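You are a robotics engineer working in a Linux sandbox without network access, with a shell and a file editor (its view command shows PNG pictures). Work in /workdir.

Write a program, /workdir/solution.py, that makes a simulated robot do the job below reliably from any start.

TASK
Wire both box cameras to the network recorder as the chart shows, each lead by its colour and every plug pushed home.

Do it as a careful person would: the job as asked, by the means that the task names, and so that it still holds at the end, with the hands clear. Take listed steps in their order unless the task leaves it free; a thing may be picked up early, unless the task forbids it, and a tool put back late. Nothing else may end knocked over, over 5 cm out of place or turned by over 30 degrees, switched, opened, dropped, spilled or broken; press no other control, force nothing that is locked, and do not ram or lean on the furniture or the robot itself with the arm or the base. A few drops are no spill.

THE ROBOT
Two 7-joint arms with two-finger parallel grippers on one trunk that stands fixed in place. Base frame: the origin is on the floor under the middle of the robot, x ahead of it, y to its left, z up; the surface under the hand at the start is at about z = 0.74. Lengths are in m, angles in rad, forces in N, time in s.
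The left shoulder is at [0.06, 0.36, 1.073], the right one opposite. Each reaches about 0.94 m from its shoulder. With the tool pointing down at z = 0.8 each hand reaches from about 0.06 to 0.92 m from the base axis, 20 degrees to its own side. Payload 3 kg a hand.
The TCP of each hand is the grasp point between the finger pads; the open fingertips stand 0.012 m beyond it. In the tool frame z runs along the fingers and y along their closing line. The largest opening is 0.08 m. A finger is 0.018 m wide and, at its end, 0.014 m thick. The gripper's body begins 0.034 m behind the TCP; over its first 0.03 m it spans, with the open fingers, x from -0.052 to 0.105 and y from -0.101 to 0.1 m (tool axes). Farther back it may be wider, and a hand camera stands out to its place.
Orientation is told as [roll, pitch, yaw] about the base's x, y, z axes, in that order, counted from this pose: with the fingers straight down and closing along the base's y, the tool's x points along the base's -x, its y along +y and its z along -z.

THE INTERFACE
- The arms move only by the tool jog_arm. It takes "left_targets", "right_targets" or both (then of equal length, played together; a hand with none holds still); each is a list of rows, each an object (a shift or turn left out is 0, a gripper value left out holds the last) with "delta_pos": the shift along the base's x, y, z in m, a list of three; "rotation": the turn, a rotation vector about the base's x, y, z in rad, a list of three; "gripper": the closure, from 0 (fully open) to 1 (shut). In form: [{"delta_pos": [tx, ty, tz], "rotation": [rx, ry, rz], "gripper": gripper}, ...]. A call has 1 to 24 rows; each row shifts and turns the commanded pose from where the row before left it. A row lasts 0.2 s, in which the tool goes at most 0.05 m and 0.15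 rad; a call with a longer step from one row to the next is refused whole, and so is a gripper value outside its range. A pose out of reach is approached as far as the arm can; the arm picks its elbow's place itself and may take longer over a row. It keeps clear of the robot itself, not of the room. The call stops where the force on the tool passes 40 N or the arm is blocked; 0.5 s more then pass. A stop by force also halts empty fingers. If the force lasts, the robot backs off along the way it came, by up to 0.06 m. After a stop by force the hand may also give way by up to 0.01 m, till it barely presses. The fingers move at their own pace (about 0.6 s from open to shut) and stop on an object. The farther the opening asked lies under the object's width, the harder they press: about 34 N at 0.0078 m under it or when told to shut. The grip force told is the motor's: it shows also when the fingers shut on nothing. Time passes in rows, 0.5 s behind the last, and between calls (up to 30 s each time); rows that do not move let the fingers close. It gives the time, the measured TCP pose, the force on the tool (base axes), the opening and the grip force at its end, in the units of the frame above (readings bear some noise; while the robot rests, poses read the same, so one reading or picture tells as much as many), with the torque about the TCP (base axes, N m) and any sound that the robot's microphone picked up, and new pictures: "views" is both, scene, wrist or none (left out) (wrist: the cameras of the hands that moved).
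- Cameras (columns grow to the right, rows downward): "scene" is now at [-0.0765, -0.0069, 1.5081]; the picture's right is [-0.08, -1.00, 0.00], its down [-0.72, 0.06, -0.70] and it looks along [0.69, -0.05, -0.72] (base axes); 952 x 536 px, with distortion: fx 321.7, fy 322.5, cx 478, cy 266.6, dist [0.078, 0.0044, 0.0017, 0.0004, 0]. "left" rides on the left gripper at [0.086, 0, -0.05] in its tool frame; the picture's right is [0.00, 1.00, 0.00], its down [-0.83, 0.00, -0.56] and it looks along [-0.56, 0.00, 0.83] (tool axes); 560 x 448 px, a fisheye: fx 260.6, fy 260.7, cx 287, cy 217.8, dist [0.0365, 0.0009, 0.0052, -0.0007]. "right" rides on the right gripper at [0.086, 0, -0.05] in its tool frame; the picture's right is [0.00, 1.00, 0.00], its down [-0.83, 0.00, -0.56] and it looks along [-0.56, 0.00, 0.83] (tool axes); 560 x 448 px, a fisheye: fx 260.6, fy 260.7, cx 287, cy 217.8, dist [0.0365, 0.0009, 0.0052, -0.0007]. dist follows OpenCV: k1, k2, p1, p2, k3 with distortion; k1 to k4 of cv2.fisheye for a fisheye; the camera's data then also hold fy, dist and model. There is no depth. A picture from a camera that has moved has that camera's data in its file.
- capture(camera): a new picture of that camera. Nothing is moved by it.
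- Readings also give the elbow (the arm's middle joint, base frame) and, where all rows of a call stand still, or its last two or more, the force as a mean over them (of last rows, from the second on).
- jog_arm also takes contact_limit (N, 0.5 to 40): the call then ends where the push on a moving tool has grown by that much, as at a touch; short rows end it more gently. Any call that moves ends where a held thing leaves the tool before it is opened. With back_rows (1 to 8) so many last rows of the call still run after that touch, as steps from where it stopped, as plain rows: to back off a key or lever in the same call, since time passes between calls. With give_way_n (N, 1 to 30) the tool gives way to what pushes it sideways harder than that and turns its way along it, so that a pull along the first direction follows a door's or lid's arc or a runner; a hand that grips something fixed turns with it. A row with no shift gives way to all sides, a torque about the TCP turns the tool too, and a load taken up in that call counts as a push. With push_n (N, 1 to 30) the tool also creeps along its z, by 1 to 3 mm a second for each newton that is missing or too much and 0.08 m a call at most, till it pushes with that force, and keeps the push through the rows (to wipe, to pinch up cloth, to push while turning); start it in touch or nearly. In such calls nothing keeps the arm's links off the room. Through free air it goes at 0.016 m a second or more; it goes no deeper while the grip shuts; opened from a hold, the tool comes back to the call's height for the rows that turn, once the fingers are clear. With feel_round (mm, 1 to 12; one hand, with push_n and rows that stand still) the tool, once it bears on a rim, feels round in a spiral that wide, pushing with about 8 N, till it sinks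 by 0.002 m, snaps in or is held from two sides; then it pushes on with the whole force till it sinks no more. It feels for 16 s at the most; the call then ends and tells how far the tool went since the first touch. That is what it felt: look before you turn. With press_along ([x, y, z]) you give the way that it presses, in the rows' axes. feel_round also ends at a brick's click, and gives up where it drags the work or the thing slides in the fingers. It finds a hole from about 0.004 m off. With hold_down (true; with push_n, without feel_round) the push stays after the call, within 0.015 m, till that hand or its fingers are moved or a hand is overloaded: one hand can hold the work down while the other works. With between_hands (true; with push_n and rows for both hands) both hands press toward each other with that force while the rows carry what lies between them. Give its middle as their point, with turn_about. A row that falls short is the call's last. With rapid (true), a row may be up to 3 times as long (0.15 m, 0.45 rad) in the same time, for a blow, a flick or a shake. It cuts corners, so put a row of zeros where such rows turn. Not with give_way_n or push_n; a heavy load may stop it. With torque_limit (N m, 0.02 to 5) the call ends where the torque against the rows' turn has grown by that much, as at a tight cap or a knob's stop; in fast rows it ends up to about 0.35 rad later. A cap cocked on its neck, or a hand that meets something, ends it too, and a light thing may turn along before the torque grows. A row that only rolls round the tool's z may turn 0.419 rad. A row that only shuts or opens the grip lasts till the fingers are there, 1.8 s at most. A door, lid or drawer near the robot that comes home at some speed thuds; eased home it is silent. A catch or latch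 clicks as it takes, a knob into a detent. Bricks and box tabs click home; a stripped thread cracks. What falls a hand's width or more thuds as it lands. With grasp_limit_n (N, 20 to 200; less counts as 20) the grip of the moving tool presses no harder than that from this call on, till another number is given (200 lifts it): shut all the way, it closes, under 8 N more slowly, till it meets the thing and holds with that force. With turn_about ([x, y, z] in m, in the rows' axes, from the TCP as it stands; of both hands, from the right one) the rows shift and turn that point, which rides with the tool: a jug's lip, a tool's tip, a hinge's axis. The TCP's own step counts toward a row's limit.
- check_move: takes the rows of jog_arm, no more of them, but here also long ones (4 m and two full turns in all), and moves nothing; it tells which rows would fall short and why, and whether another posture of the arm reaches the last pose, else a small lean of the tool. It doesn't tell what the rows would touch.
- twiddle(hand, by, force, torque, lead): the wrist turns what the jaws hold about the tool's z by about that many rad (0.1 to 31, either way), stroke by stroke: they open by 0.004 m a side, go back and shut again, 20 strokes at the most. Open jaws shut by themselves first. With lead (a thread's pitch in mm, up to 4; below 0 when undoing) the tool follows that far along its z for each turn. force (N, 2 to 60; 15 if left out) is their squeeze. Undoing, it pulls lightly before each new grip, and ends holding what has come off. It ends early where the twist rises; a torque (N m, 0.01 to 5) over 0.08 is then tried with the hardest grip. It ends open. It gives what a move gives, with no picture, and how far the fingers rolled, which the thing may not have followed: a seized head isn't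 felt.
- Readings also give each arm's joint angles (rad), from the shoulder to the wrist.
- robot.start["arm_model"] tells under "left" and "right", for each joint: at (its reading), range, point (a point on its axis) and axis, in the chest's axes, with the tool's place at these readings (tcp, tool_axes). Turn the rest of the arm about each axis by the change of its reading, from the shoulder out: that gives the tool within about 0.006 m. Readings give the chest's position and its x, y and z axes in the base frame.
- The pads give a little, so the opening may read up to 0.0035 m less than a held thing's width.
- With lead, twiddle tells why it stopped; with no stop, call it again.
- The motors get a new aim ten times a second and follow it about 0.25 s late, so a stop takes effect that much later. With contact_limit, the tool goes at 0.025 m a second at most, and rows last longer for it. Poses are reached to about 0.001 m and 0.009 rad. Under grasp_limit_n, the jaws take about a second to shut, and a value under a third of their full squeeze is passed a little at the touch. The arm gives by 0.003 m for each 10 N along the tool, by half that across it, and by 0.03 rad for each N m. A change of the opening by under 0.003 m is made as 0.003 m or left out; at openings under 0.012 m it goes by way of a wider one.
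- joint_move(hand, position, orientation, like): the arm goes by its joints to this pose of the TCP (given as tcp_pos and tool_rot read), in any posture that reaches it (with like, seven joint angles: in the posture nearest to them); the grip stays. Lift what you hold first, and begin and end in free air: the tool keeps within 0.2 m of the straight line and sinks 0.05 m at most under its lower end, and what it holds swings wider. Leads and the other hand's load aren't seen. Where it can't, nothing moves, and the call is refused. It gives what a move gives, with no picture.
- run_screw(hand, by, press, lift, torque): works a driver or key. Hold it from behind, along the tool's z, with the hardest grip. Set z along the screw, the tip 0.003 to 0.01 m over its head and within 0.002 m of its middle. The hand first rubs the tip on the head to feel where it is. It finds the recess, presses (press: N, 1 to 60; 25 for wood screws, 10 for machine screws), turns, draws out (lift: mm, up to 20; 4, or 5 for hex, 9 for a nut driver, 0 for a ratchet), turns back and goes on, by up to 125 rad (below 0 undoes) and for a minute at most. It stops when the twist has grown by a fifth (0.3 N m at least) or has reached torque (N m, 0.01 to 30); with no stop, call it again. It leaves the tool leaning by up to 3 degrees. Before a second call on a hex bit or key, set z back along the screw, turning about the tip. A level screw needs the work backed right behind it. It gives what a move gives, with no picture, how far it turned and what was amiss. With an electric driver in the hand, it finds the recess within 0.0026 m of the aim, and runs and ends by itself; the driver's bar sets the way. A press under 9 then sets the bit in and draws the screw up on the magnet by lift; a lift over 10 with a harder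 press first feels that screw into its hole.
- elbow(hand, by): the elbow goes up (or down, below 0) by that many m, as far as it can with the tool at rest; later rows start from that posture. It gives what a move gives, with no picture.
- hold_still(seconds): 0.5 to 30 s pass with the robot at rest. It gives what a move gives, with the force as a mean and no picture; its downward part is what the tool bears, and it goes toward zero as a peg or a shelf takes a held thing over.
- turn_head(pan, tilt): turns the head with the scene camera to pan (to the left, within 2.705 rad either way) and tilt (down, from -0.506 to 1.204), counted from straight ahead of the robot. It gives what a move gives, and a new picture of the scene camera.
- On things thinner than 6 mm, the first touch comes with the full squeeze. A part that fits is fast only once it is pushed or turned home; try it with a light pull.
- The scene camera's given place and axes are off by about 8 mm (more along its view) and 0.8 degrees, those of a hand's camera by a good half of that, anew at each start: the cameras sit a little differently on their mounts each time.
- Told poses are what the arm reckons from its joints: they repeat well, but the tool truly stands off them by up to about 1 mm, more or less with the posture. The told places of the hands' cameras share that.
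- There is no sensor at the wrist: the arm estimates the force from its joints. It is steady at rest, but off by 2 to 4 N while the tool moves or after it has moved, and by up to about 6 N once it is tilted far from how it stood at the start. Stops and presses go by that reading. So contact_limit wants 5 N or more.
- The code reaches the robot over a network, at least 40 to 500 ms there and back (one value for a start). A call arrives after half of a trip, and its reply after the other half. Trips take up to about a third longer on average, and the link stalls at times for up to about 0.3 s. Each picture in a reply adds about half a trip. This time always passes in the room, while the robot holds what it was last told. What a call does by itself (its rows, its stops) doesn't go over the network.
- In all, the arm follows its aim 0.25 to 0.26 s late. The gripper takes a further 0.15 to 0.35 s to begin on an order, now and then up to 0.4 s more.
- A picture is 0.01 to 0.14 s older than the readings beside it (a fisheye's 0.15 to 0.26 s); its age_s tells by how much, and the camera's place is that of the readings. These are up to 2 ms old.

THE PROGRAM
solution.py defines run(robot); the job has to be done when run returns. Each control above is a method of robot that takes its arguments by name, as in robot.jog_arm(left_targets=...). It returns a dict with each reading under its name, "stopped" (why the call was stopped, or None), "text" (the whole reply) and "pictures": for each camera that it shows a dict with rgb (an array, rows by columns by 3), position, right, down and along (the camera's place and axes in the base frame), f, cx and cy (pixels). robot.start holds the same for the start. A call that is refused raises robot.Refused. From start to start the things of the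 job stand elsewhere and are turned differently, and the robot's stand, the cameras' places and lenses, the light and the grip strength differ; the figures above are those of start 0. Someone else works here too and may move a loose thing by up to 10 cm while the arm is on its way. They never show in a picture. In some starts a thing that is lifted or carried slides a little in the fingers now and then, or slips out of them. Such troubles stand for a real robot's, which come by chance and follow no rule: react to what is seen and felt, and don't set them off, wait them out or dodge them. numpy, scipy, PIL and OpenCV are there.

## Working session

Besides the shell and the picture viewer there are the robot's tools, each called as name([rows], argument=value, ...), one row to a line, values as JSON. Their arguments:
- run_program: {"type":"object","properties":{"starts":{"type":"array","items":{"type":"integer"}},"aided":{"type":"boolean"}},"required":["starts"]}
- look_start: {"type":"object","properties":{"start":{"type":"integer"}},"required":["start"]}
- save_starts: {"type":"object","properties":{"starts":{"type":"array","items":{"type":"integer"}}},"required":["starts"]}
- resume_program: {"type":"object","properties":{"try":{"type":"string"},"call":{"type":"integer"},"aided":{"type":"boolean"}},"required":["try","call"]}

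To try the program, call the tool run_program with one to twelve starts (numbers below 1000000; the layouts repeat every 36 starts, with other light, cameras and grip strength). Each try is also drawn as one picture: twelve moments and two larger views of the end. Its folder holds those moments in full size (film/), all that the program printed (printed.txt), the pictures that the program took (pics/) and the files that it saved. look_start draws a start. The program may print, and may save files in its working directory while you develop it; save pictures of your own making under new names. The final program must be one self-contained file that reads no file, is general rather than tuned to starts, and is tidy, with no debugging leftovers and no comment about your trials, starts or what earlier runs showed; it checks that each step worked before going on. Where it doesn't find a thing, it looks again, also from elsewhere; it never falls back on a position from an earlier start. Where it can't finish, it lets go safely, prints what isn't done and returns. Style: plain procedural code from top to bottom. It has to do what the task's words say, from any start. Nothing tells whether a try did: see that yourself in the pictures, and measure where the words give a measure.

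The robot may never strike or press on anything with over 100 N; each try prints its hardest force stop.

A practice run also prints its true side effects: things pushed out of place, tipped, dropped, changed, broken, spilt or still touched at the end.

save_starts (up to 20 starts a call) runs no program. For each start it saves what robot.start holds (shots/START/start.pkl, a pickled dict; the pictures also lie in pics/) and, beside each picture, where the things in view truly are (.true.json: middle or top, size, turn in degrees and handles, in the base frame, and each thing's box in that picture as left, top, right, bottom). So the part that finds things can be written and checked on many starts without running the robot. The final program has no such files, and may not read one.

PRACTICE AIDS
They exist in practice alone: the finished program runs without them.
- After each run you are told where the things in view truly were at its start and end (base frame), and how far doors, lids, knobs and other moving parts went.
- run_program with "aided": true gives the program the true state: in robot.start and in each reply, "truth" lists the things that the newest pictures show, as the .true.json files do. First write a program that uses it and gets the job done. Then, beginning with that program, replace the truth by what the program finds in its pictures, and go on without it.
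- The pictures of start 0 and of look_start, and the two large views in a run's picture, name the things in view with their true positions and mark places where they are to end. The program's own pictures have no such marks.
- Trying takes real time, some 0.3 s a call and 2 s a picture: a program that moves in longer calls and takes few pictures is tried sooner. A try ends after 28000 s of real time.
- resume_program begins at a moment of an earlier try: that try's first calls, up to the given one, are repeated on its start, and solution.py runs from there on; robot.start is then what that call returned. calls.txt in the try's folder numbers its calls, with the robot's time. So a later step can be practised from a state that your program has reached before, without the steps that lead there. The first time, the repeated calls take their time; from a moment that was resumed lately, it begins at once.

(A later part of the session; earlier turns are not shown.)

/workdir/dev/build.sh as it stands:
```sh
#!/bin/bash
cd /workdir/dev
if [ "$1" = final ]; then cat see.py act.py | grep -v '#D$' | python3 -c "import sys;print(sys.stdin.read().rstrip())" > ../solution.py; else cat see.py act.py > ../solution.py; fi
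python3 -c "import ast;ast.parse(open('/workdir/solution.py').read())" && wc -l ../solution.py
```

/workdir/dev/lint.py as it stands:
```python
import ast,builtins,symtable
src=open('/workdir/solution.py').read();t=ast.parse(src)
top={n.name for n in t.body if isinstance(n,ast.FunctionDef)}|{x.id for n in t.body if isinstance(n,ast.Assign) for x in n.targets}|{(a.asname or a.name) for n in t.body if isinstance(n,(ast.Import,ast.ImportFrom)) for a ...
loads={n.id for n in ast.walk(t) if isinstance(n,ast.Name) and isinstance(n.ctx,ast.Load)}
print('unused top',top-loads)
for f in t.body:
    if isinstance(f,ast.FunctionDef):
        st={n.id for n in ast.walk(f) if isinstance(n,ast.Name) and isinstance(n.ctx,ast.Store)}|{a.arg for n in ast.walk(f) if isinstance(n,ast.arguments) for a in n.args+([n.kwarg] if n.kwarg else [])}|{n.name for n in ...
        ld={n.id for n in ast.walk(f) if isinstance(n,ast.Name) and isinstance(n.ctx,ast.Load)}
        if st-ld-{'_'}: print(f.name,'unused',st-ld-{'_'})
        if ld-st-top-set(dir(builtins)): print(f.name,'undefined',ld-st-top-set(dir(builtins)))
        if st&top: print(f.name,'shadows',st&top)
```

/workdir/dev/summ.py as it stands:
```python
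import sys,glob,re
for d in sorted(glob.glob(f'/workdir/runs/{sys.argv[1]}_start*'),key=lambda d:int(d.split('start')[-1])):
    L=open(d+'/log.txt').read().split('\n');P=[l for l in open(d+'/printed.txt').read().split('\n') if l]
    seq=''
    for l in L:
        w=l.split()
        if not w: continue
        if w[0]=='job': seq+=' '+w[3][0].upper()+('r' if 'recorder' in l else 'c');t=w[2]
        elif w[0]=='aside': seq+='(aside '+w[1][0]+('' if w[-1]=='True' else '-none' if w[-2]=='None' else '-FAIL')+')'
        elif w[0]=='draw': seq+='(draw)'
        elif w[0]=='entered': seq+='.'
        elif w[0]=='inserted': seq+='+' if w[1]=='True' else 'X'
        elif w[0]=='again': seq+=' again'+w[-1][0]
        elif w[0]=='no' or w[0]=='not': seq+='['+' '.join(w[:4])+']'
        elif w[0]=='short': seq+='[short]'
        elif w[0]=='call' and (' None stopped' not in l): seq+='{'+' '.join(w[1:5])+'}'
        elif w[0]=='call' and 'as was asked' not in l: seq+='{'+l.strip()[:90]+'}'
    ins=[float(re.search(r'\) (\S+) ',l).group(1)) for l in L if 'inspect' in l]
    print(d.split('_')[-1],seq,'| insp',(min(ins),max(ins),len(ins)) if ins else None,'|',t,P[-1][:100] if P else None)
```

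run_program(starts=[54012,54269,54538,54758,55030,55272,55529,55769,56025,56287,56546,56803], aided=false)

```text
start 54012: the program ran to its end; ended at 380 s after 197 calls; force stops 0; side effects: none; picture: runs/025_start54012/film.png
truly, at the start (base frame, m): blue network lead middle [0.511, 0.267, 0.742]; blue network plug middle [0.586, 0.43, 0.746], turned -70.0 degrees; blue network plug middle [0.682, 0.162, 0.746], turned -70.0 degrees; red power lead middle [0.585, 0.317, 0.743]; red power plug middle [0.686, 0.365, 0.746], turned -108.0 degrees; red power plug middle [0.637, 0.218, 0.746], turned -108.0 degrees; yellow network lead middle [0.521, -0.016, 0.743]; yellow network plug middle [0.605, -0.188, 0.746], turned -109.0 degrees; yellow network plug middle [0.7, 0.08, 0.746], turned -110.0 degrees; green power lead middle [0.536, 0.007, 0.743]; green power plug middle [0.644, -0.022, 0.746], turned -61.0 degrees; green power plug middle [0.57, 0.114, 0.746], turned -61.0 degrees
truly, at the end (base frame, m): blue network lead middle [0.654, 0.27, 0.754]; blue network plug middle [0.766, 0.432, 0.78], turned -90.0 degrees; blue network plug middle [0.766, 0.086, 0.78], turned -90.0 degrees; red power lead middle [0.685, 0.313, 0.769]; red power plug middle [0.765, 0.39, 0.78], turned -90.0 degrees; red power plug middle [0.765, 0.236, 0.78], turned -90.0 degrees; yellow network lead middle [0.657, -0.016, 0.756]; yellow network plug middle [0.766, -0.21, 0.78], turned -90.0 degrees; yellow network plug middle [0.766, 0.186, 0.78], turned -90.0 degrees; green power lead middle [0.685, -0.09, 0.768]; green power plug middle [0.765, -0.168, 0.78], turned -90.0 degrees; green power plug middle [0.765, -0.014, 0.78], turned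 -90.0 degrees; sensor block middle [0.588, -0.369, 0.75], turned -98.0 degrees; sensor cradle middle [0.678, -0.369, 0.749], turned -80.0 degrees; dome base middle [0.64, -0.498, 0.756], turned -65.0 degrees; camera board middle [0.778, -0.374, 0.756], turned -90.0 degrees
Both cameras are wired.

start 54269: the program ran to its end; ended at 514 s after 247 calls; force stops 0; side effects: none; picture: runs/025_start54269/film.png
truly, at the start (base frame, m): blue network lead middle [0.574, 0.226, 0.742]; blue network plug middle [0.7, 0.37, 0.746], turned -89.0 degrees; blue network plug middle [0.703, 0.085, 0.746], turned -89.0 degrees; red power lead middle [0.648, 0.086, 0.744]; red power plug middle [0.731, 0.162, 0.746], turned -91.0 degrees; red power plug middle [0.728, 0.007, 0.746], turned -91.0 degrees; yellow network lead middle [0.613, -0.192, 0.742]; yellow network plug middle [0.749, -0.326, 0.746], turned -86.0 degrees; yellow network plug middle [0.731, -0.042, 0.746], turned -86.0 degrees; green power lead middle [0.613, -0.154, 0.743]; green power plug middle [0.681, -0.243, 0.746], turned -99.0 degrees; green power plug middle [0.705, -0.09, 0.746], turned -99.0 degrees; sensor block middle [0.588, -0.469, 0.75], turned -98.0 degrees; sensor cradle middle [0.678, -0.469, 0.749], turned -80.0 degrees; camera board middle [0.778, -0.474, 0.756], turned -90.0 degrees
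truly, at the end (base frame, m): blue network lead middle [0.651, 0.162, 0.754]; blue network plug middle [0.767, 0.332, 0.78], turned -90.0 degrees; blue network plug middle [0.766, -0.014, 0.78], turned -90.0 degrees; red power lead middle [0.685, 0.217, 0.768]; red power plug middle [0.765, 0.29, 0.78], turned -90.0 degrees; red power plug middle [0.765, 0.137, 0.78], turned -92.0 degrees; yellow network lead middle [0.665, -0.113, 0.754]; yellow network plug middle [0.766, -0.31, 0.78], turned -90.0 degrees; yellow network plug middle [0.766, 0.086, 0.78], turned -90.0 degrees; green power lead middle [0.685, -0.191, 0.77]; green power plug middle [0.765, -0.268, 0.78], turned -90.0 degrees; green power plug middle [0.765, -0.114, 0.78], turned -90.0 degrees; sensor block middle [0.588, -0.469, 0.75], turned -98.0 degrees; sensor cradle middle [0.678, -0.469, 0.749], turned -80.0 degrees; camera board middle [0.778, -0.474, 0.756], turned -90.0 degrees; dome base middle [0.64, -0.598, 0.756], turned -65.0 degrees
Both cameras are wired.

start 54538: the program ran to its end; ended at 483 s after 240 calls; force stops 0; side effects: none; picture: runs/025_start54538/film.png
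truly, at the start (base frame, m): blue network lead middle [0.557, 0.125, 0.743]; blue network plug middle [0.724, 0.22, 0.746], turned -108.0 degrees; blue network plug middle [0.63, -0.053, 0.747], turned -108.0 degrees; red power lead middle [0.619, -0.034, 0.743]; red power plug middle [0.651, 0.073, 0.746], turned -61.0 degrees; red power plug middle [0.727, -0.062, 0.746], turned -60.0 degrees; yellow network lead middle [0.545, -0.339, 0.743]; yellow network plug middle [0.705, -0.428, 0.746], turned -69.0 degrees; yellow network plug middle [0.627, -0.16, 0.747], turned -69.0 degrees; green power lead middle [0.576, -0.162, 0.743]; green power plug middle [0.629, -0.26, 0.746], turned -107.0 degrees; green power plug middle [0.676, -0.112, 0.746], turned -107.0 degrees; sensor block middle [0.588, -0.569, 0.75], turned -98.0 degrees
truly, at the end (base frame, m): blue network lead middle [0.652, 0.061, 0.754]; blue network plug middle [0.767, 0.232, 0.78], turned -90.0 degrees; blue network plug middle [0.767, -0.114, 0.78], turned -90.0 degrees; red power lead middle [0.685, 0.113, 0.769]; red power plug middle [0.765, 0.19, 0.78], turned -90.0 degrees; red power plug middle [0.765, 0.036, 0.78], turned -90.0 degrees; yellow network lead middle [0.665, -0.212, 0.755]; yellow network plug middle [0.766, -0.41, 0.78], turned -90.0 degrees; yellow network plug middle [0.767, -0.014, 0.78], turned -90.0 degrees; green power lead middle [0.685, -0.291, 0.769]; green power plug middle [0.765, -0.368, 0.78], turned -89.0 degrees; green power plug middle [0.765, -0.214, 0.78], turned -90.0 degrees; sensor block middle [0.588, -0.569, 0.75], turned -98.0 degrees; sensor cradle middle [0.678, -0.569, 0.749], turned -80.0 degrees
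Both cameras are wired.

start 54758: the program ran to its end; ended at 400 s after 209 calls; force stops 0; side effects: none; picture: runs/025_start54758/film.png
truly, at the start (base frame, m): blue network lead middle [0.577, 0.188, 0.743]; blue network plug middle [0.693, 0.338, 0.746], turned -85.0 degrees; blue network plug middle [0.718, 0.055, 0.746], turned -89.0 degrees; red power lead middle [0.571, 0.116, 0.743]; red power plug middle [0.66, 0.185, 0.746], turned -96.0 degrees; red power plug middle [0.644, 0.032, 0.746], turned -96.0 degrees; yellow network lead middle [0.577, -0.13, 0.742]; yellow network plug middle [0.66, -0.302, 0.746], turned -106.0 degrees; yellow network plug middle [0.739, -0.028, 0.746], turned -106.0 degrees; green power lead middle [0.583, -0.175, 0.743]; green power plug middle [0.679, -0.233, 0.746], turned -77.0 degrees; green power plug middle [0.644, -0.082, 0.746], turned -77.0 degrees; sensor block middle [0.588, -0.469, 0.75], turned -98.0 degrees; sensor cradle middle [0.678, -0.469, 0.749], turned -80.0 degrees
truly, at the end (base frame, m): blue network lead middle [0.651, 0.16, 0.754]; blue network plug middle [0.767, 0.332, 0.78], turned -90.0 degrees; blue network plug middle [0.766, -0.014, 0.78], turned -90.0 degrees; red power lead middle [0.685, 0.213, 0.77]; red power plug middle [0.765, 0.29, 0.78], turned -90.0 degrees; red power plug middle [0.765, 0.136, 0.78], turned -89.0 degrees; yellow network lead middle [0.665, -0.113, 0.754]; yellow network plug middle [0.766, -0.31, 0.78], turned -90.0 degrees; yellow network plug middle [0.766, 0.086, 0.78], turned -90.0 degrees; green power lead middle [0.685, -0.191, 0.769]; green power plug middle [0.765, -0.268, 0.78], turned -90.0 degrees; green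 power plug middle [0.765, -0.114, 0.78], turned -90.0 degrees; sensor block middle [0.588, -0.469, 0.75], turned -98.0 degrees; sensor cradle middle [0.678, -0.469, 0.749], turned -80.0 degrees; camera board middle [0.778, -0.474, 0.756], turned -90.0 degrees; dome base middle [0.64, -0.598, 0.756], turned -65.0 degrees
Both cameras are wired.

start 55030: the program ran to its end; ended at 425 s after 196 calls; force stops 0; side effects: none; picture: runs/025_start55030/film.png
truly, at the start (base frame, m): blue network lead middle [0.537, 0.263, 0.742]; blue network plug middle [0.703, 0.357, 0.746], turned -109.0 degrees; blue network plug middle [0.612, 0.087, 0.746], turned -109.0 degrees; red power lead middle [0.617, 0.214, 0.743]; red power plug middle [0.674, 0.31, 0.746], turned -74.0 degrees; red power plug middle [0.716, 0.161, 0.746], turned -74.0 degrees; yellow network lead middle [0.569, -0.17, 0.743]; yellow network plug middle [0.699, -0.309, 0.746], turned -89.0 degrees; yellow network plug middle [0.694, -0.024, 0.746], turned -88.0 degrees; green power lead middle [0.554, -0.114, 0.743]; green power plug middle [0.657, -0.153, 0.746], turned -66.0 degrees; green power plug middle [0.598, -0.01, 0.746], turned -67.0 degrees
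truly, at the end (base frame, m): blue network lead middle [0.652, 0.161, 0.753]; blue network plug middle [0.767, 0.332, 0.78], turned -90.0 degrees; blue network plug middle [0.767, -0.014, 0.78], turned -90.0 degrees; red power lead middle [0.685, 0.213, 0.769]; red power plug middle [0.765, 0.29, 0.78], turned -90.0 degrees; red power plug middle [0.765, 0.136, 0.78], turned -90.0 degrees; yellow network lead middle [0.672, -0.125, 0.759]; yellow network plug middle [0.767, -0.31, 0.78], turned -90.0 degrees; yellow network plug middle [0.766, 0.086, 0.78], turned -90.0 degrees; green power lead middle [0.686, -0.188, 0.763]; green power plug middle [0.765, -0.268, 0.78], turned -90.0 degrees; green power plug middle [0.764, -0.114, 0.781], turned -90.0 degrees; sensor block middle [0.588, -0.469, 0.75], turned -98.0 degrees; sensor cradle middle [0.678, -0.469, 0.749], turned -80.0 degrees; camera board middle [0.778, -0.474, 0.756], turned -90.0 degrees; dome base middle [0.64, -0.598, 0.756], turned -65.0 degrees
Both cameras are wired.

start 55272: the program ran to its end; ended at 431 s after 208 calls; force stops 0; side effects: none; picture: runs/025_start55272/film.png
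truly, at the start (base frame, m): blue network lead middle [0.511, 0.268, 0.742]; blue network plug middle [0.585, 0.43, 0.746], turned -70.0 degrees; blue network plug middle [0.682, 0.162, 0.746], turned -70.0 degrees; red power lead middle [0.585, 0.317, 0.743]; red power plug middle [0.686, 0.365, 0.746], turned -108.0 degrees; red power plug middle [0.637, 0.218, 0.746], turned -108.0 degrees; yellow network lead middle [0.521, -0.016, 0.743]; yellow network plug middle [0.605, -0.188, 0.746], turned -109.0 degrees; yellow network plug middle [0.7, 0.081, 0.746], turned -110.0 degrees; green power lead middle [0.536, 0.008, 0.743]; green power plug middle [0.644, -0.022, 0.746], turned -61.0 degrees; green power plug middle [0.57, 0.114, 0.746], turned -61.0 degrees; sensor block middle [0.588, -0.369, 0.75], turned -98.0 degrees
truly, at the end (base frame, m): blue network lead middle [0.653, 0.27, 0.753]; blue network plug middle [0.766, 0.432, 0.78], turned -90.0 degrees; blue network plug middle [0.766, 0.086, 0.78], turned -90.0 degrees; red power lead middle [0.685, 0.313, 0.768]; red power plug middle [0.765, 0.39, 0.78], turned -90.0 degrees; red power plug middle [0.765, 0.236, 0.78], turned -90.0 degrees; yellow network lead middle [0.676, -0.01, 0.761]; yellow network plug middle [0.767, -0.21, 0.78], turned -90.0 degrees; yellow network plug middle [0.766, 0.186, 0.78], turned -90.0 degrees; green power lead middle [0.687, -0.089, 0.762]; green power plug middle [0.765, -0.168, 0.78], turned -90.0 degrees; green power plug middle [0.765, -0.014, 0.78], turned -90.0 degrees; sensor block middle [0.588, -0.369, 0.75], turned -98.0 degrees; sensor cradle middle [0.678, -0.369, 0.749], turned -80.0 degrees; dome base middle [0.64, -0.498, 0.756], turned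 -65.0 degrees; camera board middle [0.778, -0.374, 0.756], turned -90.0 degrees
Both cameras are wired.

start 55529: the program ran to its end; ended at 439 s after 231 calls; force stops 0; side effects: none; picture: runs/025_start55529/film.png
truly, at the start (base frame, m): blue network lead middle [0.574, 0.226, 0.742]; blue network plug middle [0.699, 0.37, 0.746], turned -89.0 degrees; blue network plug middle [0.703, 0.085, 0.746], turned -89.0 degrees; red power lead middle [0.648, 0.086, 0.744]; red power plug middle [0.731, 0.162, 0.746], turned -91.0 degrees; red power plug middle [0.728, 0.007, 0.746], turned -91.0 degrees; yellow network lead middle [0.613, -0.192, 0.742]; yellow network plug middle [0.749, -0.326, 0.746], turned -86.0 degrees; yellow network plug middle [0.731, -0.042, 0.746], turned -86.0 degrees; green power lead middle [0.613, -0.154, 0.743]; green power plug middle [0.681, -0.243, 0.746], turned -99.0 degrees; green power plug middle [0.705, -0.09, 0.746], turned -99.0 degrees; sensor block middle [0.588, -0.469, 0.75], turned -98.0 degrees; sensor cradle middle [0.678, -0.469, 0.749], turned -80.0 degrees
truly, at the end (base frame, m): blue network lead middle [0.651, 0.161, 0.754]; blue network plug middle [0.766, 0.332, 0.78], turned -90.0 degrees; blue network plug middle [0.766, -0.014, 0.78], turned -90.0 degrees; red power lead middle [0.684, 0.215, 0.772]; red power plug middle [0.765, 0.29, 0.78], turned -90.0 degrees; red power plug middle [0.764, 0.136, 0.781], turned -90.0 degrees; yellow network lead middle [0.665, -0.113, 0.754]; yellow network plug middle [0.767, -0.31, 0.78], turned -90.0 degrees; yellow network plug middle [0.767, 0.086, 0.78], turned -90.0 degrees; green power lead middle [0.685, -0.191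, 0.77]; green power plug middle [0.765, -0.268, 0.78], turned -90.0 degrees; green power plug middle [0.765, -0.114, 0.78], turned -90.0 degrees; sensor block middle [0.588, -0.469, 0.75], turned -98.0 degrees; sensor cradle middle [0.678, -0.469, 0.749], turned -80.0 degrees; camera board middle [0.778, -0.474, 0.756], turned -90.0 degrees; dome base middle [0.64, -0.598, 0.756], turned -65.0 degrees
Both cameras are wired.

start 55769: the program ran to its end; ended at 348 s after 183 calls; force stops 0; side effects: none; picture: runs/025_start55769/film.png
truly, at the start (base frame, m): blue network lead middle [0.535, 0.27, 0.742]; blue network plug middle [0.68, 0.395, 0.746], turned -98.0 degrees; blue network plug middle [0.642, 0.112, 0.746], turned -98.0 degrees; red power lead middle [0.639, 0.287, 0.743]; red power plug middle [0.732, 0.35, 0.746], turned -100.0 degrees; red power plug middle [0.705, 0.197, 0.746], turned -100.0 degrees; yellow network lead middle [0.496, -0.074, 0.742]; yellow network plug middle [0.59, -0.24, 0.746], turned -102.0 degrees; yellow network plug middle [0.651, 0.038, 0.746], turned -102.0 degrees; green power lead middle [0.638, -0.059, 0.743]; green power plug middle [0.7, -0.151, 0.746], turned -102.0 degrees; green power plug middle [0.733, 0.0, 0.746], turned -102.0 degrees; sensor block middle [0.588, -0.419, 0.75], turned -98.0 degrees; sensor cradle middle [0.678, -0.419, 0.749], turned -80.0 degrees; camera board middle [0.778, -0.424, 0.756], turned -90.0 degrees
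truly, at the end (base frame, m): blue network lead middle [0.652, 0.211, 0.754]; blue network plug middle [0.767, 0.382, 0.78], turned -90.0 degrees; blue network plug middle [0.767, 0.036, 0.78], turned -90.0 degrees; red power lead middle [0.684, 0.263, 0.771]; red power plug middle [0.765, 0.34, 0.78], turned -90.0 degrees; red power plug middle [0.764, 0.186, 0.781], turned -90.0 degrees; yellow network lead middle [0.665, -0.062, 0.755]; yellow network plug middle [0.766, -0.26, 0.78], turned -90.0 degrees; yellow network plug middle [0.767, 0.136, 0.78], turned -90.0 degrees; green power lead middle [0.685, -0.141, 0.77]; green power plug middle [0.765, -0.218, 0.78], turned -90.0 degrees; green power plug middle [0.765, -0.064, 0.78], turned -90.0 degrees; sensor block middle [0.588, -0.419, 0.75], turned -98.0 degrees; sensor cradle middle [0.678, -0.419, 0.749], turned -80.0 degrees; camera board middle [0.778, -0.424, 0.756], turned -90.0 degrees; dome base middle [0.64, -0.548, 0.756], turned -65.0 degrees
Both cameras are wired.

start 56025: the program ran to its end; ended at 333 s after 183 calls; force stops 0; side effects: none; picture: runs/025_start56025/film.png
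truly, at the start (base frame, m): blue network lead middle [0.601, 0.19, 0.742]; blue network plug middle [0.725, 0.335, 0.746], turned -89.0 degrees; blue network plug middle [0.731, 0.05, 0.746], turned -89.0 degrees; red power lead middle [0.605, 0.174, 0.743]; red power plug middle [0.682, 0.256, 0.746], turned -87.0 degrees; red power plug middle [0.689, 0.101, 0.746], turned -87.0 degrees; yellow network lead middle [0.572, -0.153, 0.742]; yellow network plug middle [0.686, -0.307, 0.746], turned -100.0 degrees; yellow network plug middle [0.715, -0.024, 0.746], turned -93.0 degrees; green power lead middle [0.551, -0.175, 0.745]; green power plug middle [0.64, -0.236, 0.746], turned -79.0 degrees; green power plug middle [0.622, -0.09, 0.746], turned -82.0 degrees; sensor block middle [0.588, -0.469, 0.75], turned -98.0 degrees; sensor cradle middle [0.678, -0.469, 0.749], turned -80.0 degrees; camera board middle [0.778, -0.474, 0.756], turned -90.0 degrees
truly, at the end (base frame, m): blue network lead middle [0.651, 0.161, 0.754]; blue network plug middle [0.766, 0.332, 0.78], turned -90.0 degrees; blue network plug middle [0.767, -0.013, 0.78], turned -90.0 degrees; red power lead middle [0.685, 0.213, 0.769]; red power plug middle [0.765, 0.29, 0.78], turned -90.0 degrees; red power plug middle [0.765, 0.136, 0.78], turned -90.0 degrees; yellow network lead middle [0.665, -0.112, 0.755]; yellow network plug middle [0.767, -0.31, 0.78], turned -90.0 degrees; yellow network plug middle [0.767, 0.086, 0.78], turned -90.0 degrees; green power lead middle [0.685, -0.191, 0.769]; green power plug middle [0.765, -0.268, 0.78], turned -90.0 degrees; green power plug middle [0.765, -0.114, 0.78], turned -90.0 degrees; sensor block middle [0.588, -0.469, 0.75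], turned -98.0 degrees; sensor cradle middle [0.678, -0.469, 0.749], turned -80.0 degrees; camera board middle [0.778, -0.474, 0.756], turned -90.0 degrees; dome base middle [0.64, -0.598, 0.756], turned -65.0 degrees
Both cameras are wired.

start 56287: the program ran to its end; ended at 304 s after 164 calls; force stops 0; side effects: none; picture: runs/025_start56287/film.png
truly, at the start (base frame, m): blue network lead middle [0.563, 0.202, 0.742]; blue network plug middle [0.685, 0.35, 0.746], turned -87.0 degrees; blue network plug middle [0.698, 0.066, 0.746], turned -87.0 degrees; red power lead middle [0.544, 0.149, 0.744]; red power plug middle [0.656, 0.158, 0.746], turned -129.0 degrees; red power plug middle [0.557, 0.038, 0.746], turned -128.0 degrees; yellow network lead middle [0.572, -0.178, 0.742]; yellow network plug middle [0.67, -0.342, 0.746], turned -101.0 degrees; yellow network plug middle [0.725, -0.063, 0.746], turned -101.0 degrees; green power lead middle [0.585, -0.162, 0.743]; green power plug middle [0.684, -0.214, 0.746], turned -74.0 degrees; green power plug middle [0.641, -0.065, 0.746], turned -74.0 degrees; sensor block middle [0.588, -0.469, 0.75], turned -98.0 degrees
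truly, at the end (base frame, m): blue network lead middle [0.651, 0.161, 0.754]; blue network plug middle [0.766, 0.332, 0.78], turned -90.0 degrees; blue network plug middle [0.767, -0.013, 0.78], turned -90.0 degrees; red power lead middle [0.685, 0.213, 0.769]; red power plug middle [0.765, 0.29, 0.78], turned -90.0 degrees; red power plug middle [0.765, 0.136, 0.78], turned -90.0 degrees; yellow network lead middle [0.665, -0.112, 0.755]; yellow network plug middle [0.767, -0.309, 0.78], turned -90.0 degrees; yellow network plug middle [0.766, 0.086, 0.78], turned -90.0 degrees; green power lead middle [0.685, -0.191, 0.769]; green power plug middle [0.765, -0.268, 0.78], turned -90.0 degrees; green power plug middle [0.765, -0.114, 0.78], turned -90.0 degrees; sensor block middle [0.588, -0.469, 0.75], turned -98.0 degrees; sensor cradle middle [0.678, -0.469, 0.749], turned -80.0 degrees; camera board middle [0.778, -0.474, 0.756], turned -90.0 degrees; dome base middle [0.64, -0.598, 0.756], turned -65.0 degrees
Both cameras are wired.

start 56546: the program ran to its end; ended at 431 s after 195 calls; force stops 0; side effects: none; picture: runs/025_start56546/film.png
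truly, at the start (base frame, m): blue network lead middle [0.605, 0.211, 0.742]; blue network plug middle [0.747, 0.336, 0.746], turned -94.0 degrees; blue network plug middle [0.712, 0.054, 0.746], turned -98.0 degrees; red power lead middle [0.592, 0.215, 0.745]; red power plug middle [0.674, 0.282, 0.746], turned -97.0 degrees; red power plug middle [0.672, 0.141, 0.746], turned -89.0 degrees; yellow network lead middle [0.562, -0.131, 0.742]; yellow network plug middle [0.64, -0.306, 0.746], turned -108.0 degrees; yellow network plug middle [0.727, -0.035, 0.746], turned -108.0 degrees; green power lead middle [0.55, -0.038, 0.744]; green power plug middle [0.622, -0.123, 0.746], turned -95.0 degrees; green power plug middle [0.637, 0.032, 0.746], turned -96.0 degrees; sensor block middle [0.588, -0.469, 0.75], turned -98.0 degrees
truly, at the end (base frame, m): blue network lead middle [0.651, 0.161, 0.754]; blue network plug middle [0.766, 0.332, 0.78], turned -90.0 degrees; blue network plug middle [0.767, -0.013, 0.78], turned -90.0 degrees; red power lead middle [0.685, 0.213, 0.769]; red power plug middle [0.765, 0.29, 0.78], turned -90.0 degrees; red power plug middle [0.765, 0.136, 0.78], turned -90.0 degrees; yellow network lead middle [0.665, -0.112, 0.755]; yellow network plug middle [0.767, -0.31, 0.78], turned -90.0 degrees; yellow network plug middle [0.766, 0.086, 0.78], turned -90.0 degrees; green power lead middle [0.685, -0.19, 0.769]; green power plug middle [0.765, -0.268, 0.78], turned -90.0 degrees; green power plug middle [0.765, -0.114, 0.78], turned -90.0 degrees; sensor block middle [0.588, -0.469, 0.75], turned -98.0 degrees; sensor cradle middle [0.678, -0.469, 0.749], turned -80.0 degrees; camera board middle [0.778, -0.474, 0.756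], turned -90.0 degrees; dome base middle [0.64, -0.598, 0.756], turned -65.0 degrees
Both cameras are wired.

start 56803: the program ran to its end; ended at 352 s after 182 calls; force stops 0; side effects: none; picture: runs/025_start56803/film.png
truly, at the start (base frame, m): blue network lead middle [0.54, 0.191, 0.742]; blue network plug middle [0.655, 0.342, 0.746], turned -86.0 degrees; blue network plug middle [0.677, 0.058, 0.746], turned -86.0 degrees; red power lead middle [0.55, 0.197, 0.743]; red power plug middle [0.63, 0.275, 0.746], turned -89.0 degrees; red power plug middle [0.632, 0.12, 0.746], turned -89.0 degrees; yellow network lead middle [0.554, -0.171, 0.742]; yellow network plug middle [0.672, -0.321, 0.746], turned -94.0 degrees; yellow network plug middle [0.689, -0.037, 0.746], turned -94.0 degrees; green power lead middle [0.594, -0.117, 0.743]; green power plug middle [0.703, -0.14, 0.746], turned -58.0 degrees; green power plug middle [0.622, -0.008, 0.747], turned -58.0 degrees; sensor cradle middle [0.678, -0.469, 0.749], turned -80.0 degrees; sensor block middle [0.588, -0.469, 0.75], turned -98.0 degrees; camera board middle [0.778, -0.474, 0.756], turned -90.0 degrees
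truly, at the end (base frame, m): blue network lead middle [0.652, 0.161, 0.754]; blue network plug middle [0.766, 0.332, 0.78], turned -90.0 degrees; blue network plug middle [0.766, -0.014, 0.78], turned -90.0 degrees; red power lead middle [0.685, 0.213, 0.769]; red power plug middle [0.765, 0.29, 0.78], turned -91.0 degrees; red power plug middle [0.765, 0.136, 0.78], turned -90.0 degrees; yellow network lead middle [0.665, -0.112, 0.755]; yellow network plug middle [0.766, -0.31, 0.78], turned -90.0 degrees; yellow network plug middle [0.767, 0.086, 0.78], turned -90.0 degrees; green power lead middle [0.685, -0.191, 0.77]; green power plug middle [0.765, -0.268, 0.78], turned -90.0 degrees; green power plug middle [0.765, -0.114, 0.78], turned -90.0 degrees; sensor block middle [0.588, -0.469, 0.75], turned -98.0 degrees; sensor cradle middle [0.678, -0.469, 0.749], turned -80.0 degrees; camera board middle [0.778, -0.474, 0.756], turned -90.0 degrees; dome base middle [0.64, -0.598, 0.756], turned -65.0 degrees
Both cameras are wired.
```

```bash
cd /workdir/dev; python3 summ.py 025; for d in ../runs/025_*; do echo $(basename $d) lookouts: $(grep -c "lookout" $d/log.txt) $(grep "lookout" $d/log.txt | awk '{print $2}' | tr '\n' ' '); done; grep -h "thud\|slid\|left the" ../runs/025_*/log.txt | head
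```

```text
start54012  Rr.+ Rc.+ Gr(draw) Gc.+ Gr(aside y) Gr.+ Bc.+ Br.+ Yc.+ Yr.+ | insp (-1.1, 0.1, 8) | 322.3 Both cameras are wired.
start54269  Gr.+ Gc.+ Rc.+ Rr(draw) Rr(draw) Rr(draw) Rr.+ Yc(draw) Yc.+ Yr.+ Bc(draw) Bc.+ Br(draw) Br(draw) Br.+ | insp (-1.2, 0.0, 8) | 448.1 Both cameras are wired.
start54538  Gr(aside y) Gr(aside y) Gr.+ Gc.+ Rr(aside b) Rr(aside b) Rr.+ Rc.+ Bc.+ Br.+ Yc.+ Yr.+ | insp (-1.2, 0.1, 8) | 421.0 Both cameras are wired.
start54758  Gr.+ Gc.+ Rr(aside b) Rr(aside b) Rr.+ Rc.+ Yc.+ Yr.+ Bc.+ Br.+ | insp (-1.7, -0.4, 8) | 340.8 Both cameras are wired.
start55030  Rc.+ Rr.+ Gr.+ Gc.+ Bc.+ Yc(draw) Yc.+ Br(aside y) Br.+ Yr.+ | insp (-1.2, -0.3, 8) | 363.7 Both cameras are wired.
start55272  Rr.+ Rc.+ Gr.+ Gc.+ Bc.+ YcX Yc.+ Br.+ Yr(draw) Yr(draw) Yr.+ | insp (-0.8, -0.2, 8) | 370.4 Both cameras are wired.
start55529  Gr.+ Gc.+ Rc.+ Rr(draw) Rr(draw) Rr.+ Yc(draw) Yc.+ Yr.+ Bc(draw) Bc.+ Br(draw) Br(draw) Br.+ | insp (-1.2, -0.0, 8) | 378.4 Both cameras are wired.
start55769  Rc.+ Rr.+ Gr.+ Gc.+ Bc.+ Yc.+ Br(aside y) Br.+ Yr.+ | insp (-2.4, -0.4, 8) | 292.4 Both cameras are wired.
start56025  Rr.+ Rc.+ Gr.+ Gc.+ Bc.+ Yc.+ Br(aside y) Br.+ Yr.+ | insp (-1.0, -0.2, 8) | 278.9 Both cameras are wired.
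start56287  Gr.+ Gc.+ Rr.+ Rc.+ Yc.+ Bc.+ Br.+ Yr.+ | insp (-1.9, 0.1, 8) | 253.2 Both cameras are wired.
start56546  Rr.+ Rc.+ Gr.+ Gc.+ Yc.+ Bc(draw) Bc.+ Br(aside y) Br.+ Yr.+ | insp (-1.1, 0.2, 8) | 366.7 Both cameras are wired.
start56803  Rr.+ Rc.+ Gc.+ Gr.+ Yc.+ Bc.+ Br(aside y) Br.+ Yr.+ | insp (-1.7, 0.3, 8) | 297.8 Both cameras are wired.
025_start54012 lookouts: 0
025_start54269 lookouts: 3 0.09 0.21 0.12
025_start54538 lookouts: 0
025_start54758 lookouts: 6 0.09 0.09 0.09 0.09 0.09 0.09
025_start55030 lookouts: 0
025_start55272 lookouts: 0
025_start55529 lookouts: 0
025_start55769 lookouts: 0
025_start56025 lookouts: 0
025_start56287 lookouts: 0
025_start56546 lookouts: 0
025_start56803 lookouts: 0
```

```bash
cd /workdir/dev; grep -n -B22 -A14 "inserted False" ../runs/025_start55272/log.txt | cut -c1-250
```

```text
46-    hole [ 0.   0.3 -0.2]
47-    entered [-1.   0.1  0.7] [ 0.1 -0.5  0.7]
48-    pushed 26 -1.7 True [-2.7, 0.3, -0.3]
49-    press -1.7 [-8.7, 1.2, 0.3]
50-    press -1.7 [-12.0, 0.5, 1.1]
51-  inserted True
52-survey 4 [('blue', [0.678, 0.162], 0.35, 0.86), ('blue', [0.582, 0.43], 0.34, 0.82), ('yellow', [0.602, -0.191], -0.1, 0.85), ('yellow', [0.759, 0.13], 1.1, 0.75)]
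53-job 85 179.3 blue [0.582 0.43  0.746] 0.34 ('white camera', 'NET') (0, True, 0, np.float64(0.13471852021770334)) set()
54-    near [0.5825 0.4292 0.7464] 0.34 0.92
55-    grasp [0.5788 0.4279 0.7549] [-0.   -0.21  0.35] 0.014 41.1
56-    hold [ 1.2 -0.  -0.2] [-0.001  0.016 -0.003] [0.76 0.76 0.75 0.78]
57-    hole [ 0.   0.  -0.1]
58-    entered [ 0.7 -1.3  0.1] [ 0.6  0.5 -0.3]
59-    pushed 26 -0.7 True [-5.4, -1.3, 1.8]
60-    press -0.6 [-8.5, -1.8, 2.9]
61-    press -0.7 [-15.2, -2.2, 5.0]
62-  inserted True
63-survey 5 [('blue', [0.678, 0.162], 0.36, 0.88), ('yellow', [0.603, -0.19], -0.09, 0.85), ('yellow', [0.759, 0.13], 1.1, 0.67)]
64-job 104 216.6 yellow [ 0.603 -0.19   0.746] -0.09 ('grey camera', 'NET') (0, True, 0, np.float64(0.19247941318522002)) set()
65-    near [ 0.6032 -0.1898  0.7464] -0.1 0.9
66-    grasp [ 0.5992 -0.1894  0.7549] [ 0.   -0.21 -0.1 ] 0.014 41.1
67-    hold [-0.8 -0.  -1.9] [-0.002  0.265 -0.016] [0.54 0.57 0.72 0.53]
68:  inserted False
69-survey 5 [('blue', [0.678, 0.162], 0.36, 0.83), ('yellow', [0.665, -0.214], 0.06, 0.85), ('yellow', [0.759, 0.131], 1.09, 0.74)]
70-job 122 249.0 yellow [ 0.665 -0.214  0.746] 0.06 ('grey camera', 'NET') (0, True, 0, np.float64(0.1927097896142471)) set()
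71-    near [ 0.6659 -0.2123  0.7464] 0.05 0.88
72-    grasp [ 0.6619 -0.2125  0.7549] [ 0.01 -0.2   0.05] 0.0141 41.5
73-    hold [-0.3  0.1  0.1] [ 0.001 -0.002 -0.009] [0.81 0.79 0.74 0.79]
74-    hole [0.  0.3 0. ]
75-    entered [-2.  -0.3 -0.2] [0.1 0.2 0.1]
76-    pushed 26 -0.1 True [-5.5, -1.2, 0.7]
77-    press -0.2 [-9.4, -2.0, 1.6]
78-    press -0.2 [-16.0, -1.4, 3.7]
79-  inserted True
80-survey 6 [('blue', [0.678, 0.162], 0.36, 0.85), ('yellow', [0.759, 0.131], 1.11, 0.68)]
81-job 140 282.8 blue [0.678 0.162 0.746] 0.36 ('recorder', 'CH 3') (0, True, 1, 0) set()
82-    near [0.6789 0.1619 0.7464] 0.34 0.9
```

View /workdir/runs/025_start55272/film.png

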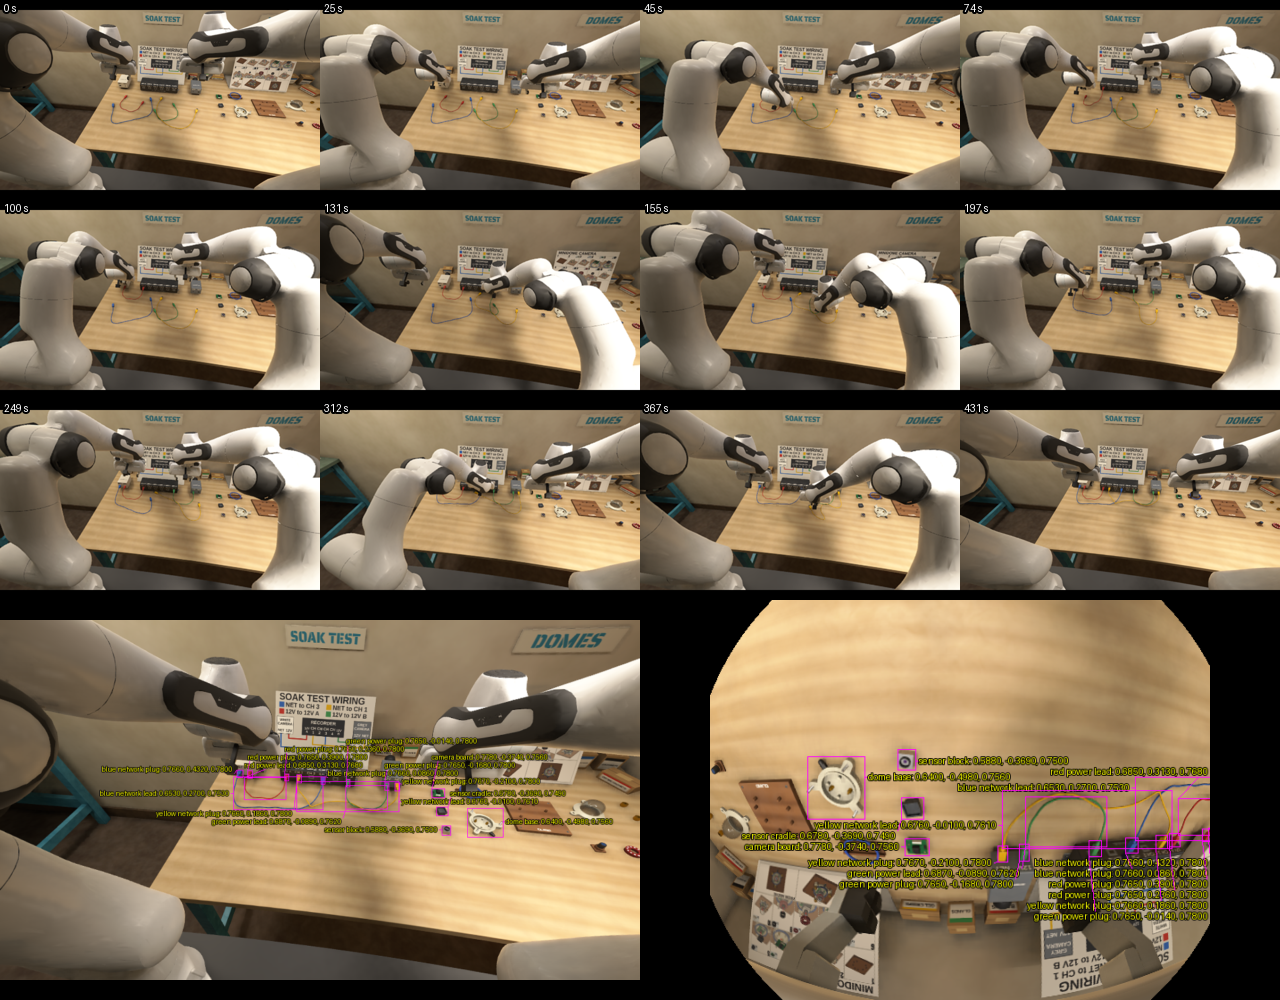

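```bash
cd /workdir/dev; ./build.sh final; python3 lint.py; awk 'length>124' ../solution.py | wc -l; grep -n "dbg\|#D\|pickle\|open(" ../solution.py; cp ../solution.py final_026.py; sed -n 1,3p ../runs/025_start55272/calls.txt | cut -c1-300; sed -n 106,123p ../runs/025_start55272/calls.txt | cut -c1-260; python3 -c "
print([36*(2600+13*i)+l for i,l in enumerate((0,3,6,10,12,15,17,21,24,28,32,35))])
print([36*(4100+17*i)+l for i,l in enumerate((1,4,7,8,11,13,14,16,18,20,23,25))])
print([36*(7300+19*i)+l for i,l in enumerate((2,5,9,19,22,26,27,29,30,31,33,34))])"
```

```text
1129 ../solution.py
unused top {'run'}
0
1 2.7 s jog_arm
2 6.4 s jog_arm
3 12.6 s jog_arm
106 221.0 s jog_arm
107 222.1 s jog_arm
108 223.7 s jog_arm
109 225.1 s jog_arm
110 226.5 s jog_arm
111 227.7 s jog_arm
112 229.0 s jog_arm
113 234.6 s jog_arm
114 235.8 s jog_arm
115 237.8 s jog_arm
116 239.7 s jog_arm
117 240.7 s jog_arm
118 242.2 s jog_arm
119 243.6 s jog_arm
120 244.8 s jog_arm
121 246.4 s jog_arm
122 249.0 s jog_arm
123 252.7 s jog_arm
[93600, 94071, 94542, 95014, 95484, 95955, 96425, 96897, 97368, 97840, 98312, 98783]
[147601, 148216, 148831, 149444, 150059, 150673, 151286, 151900, 152514, 153128, 153743, 154357]
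[262802, 263489, 264177, 264871, 265558, 266246, 266931, 267617, 268302, 268987, 269673, 270358]
```

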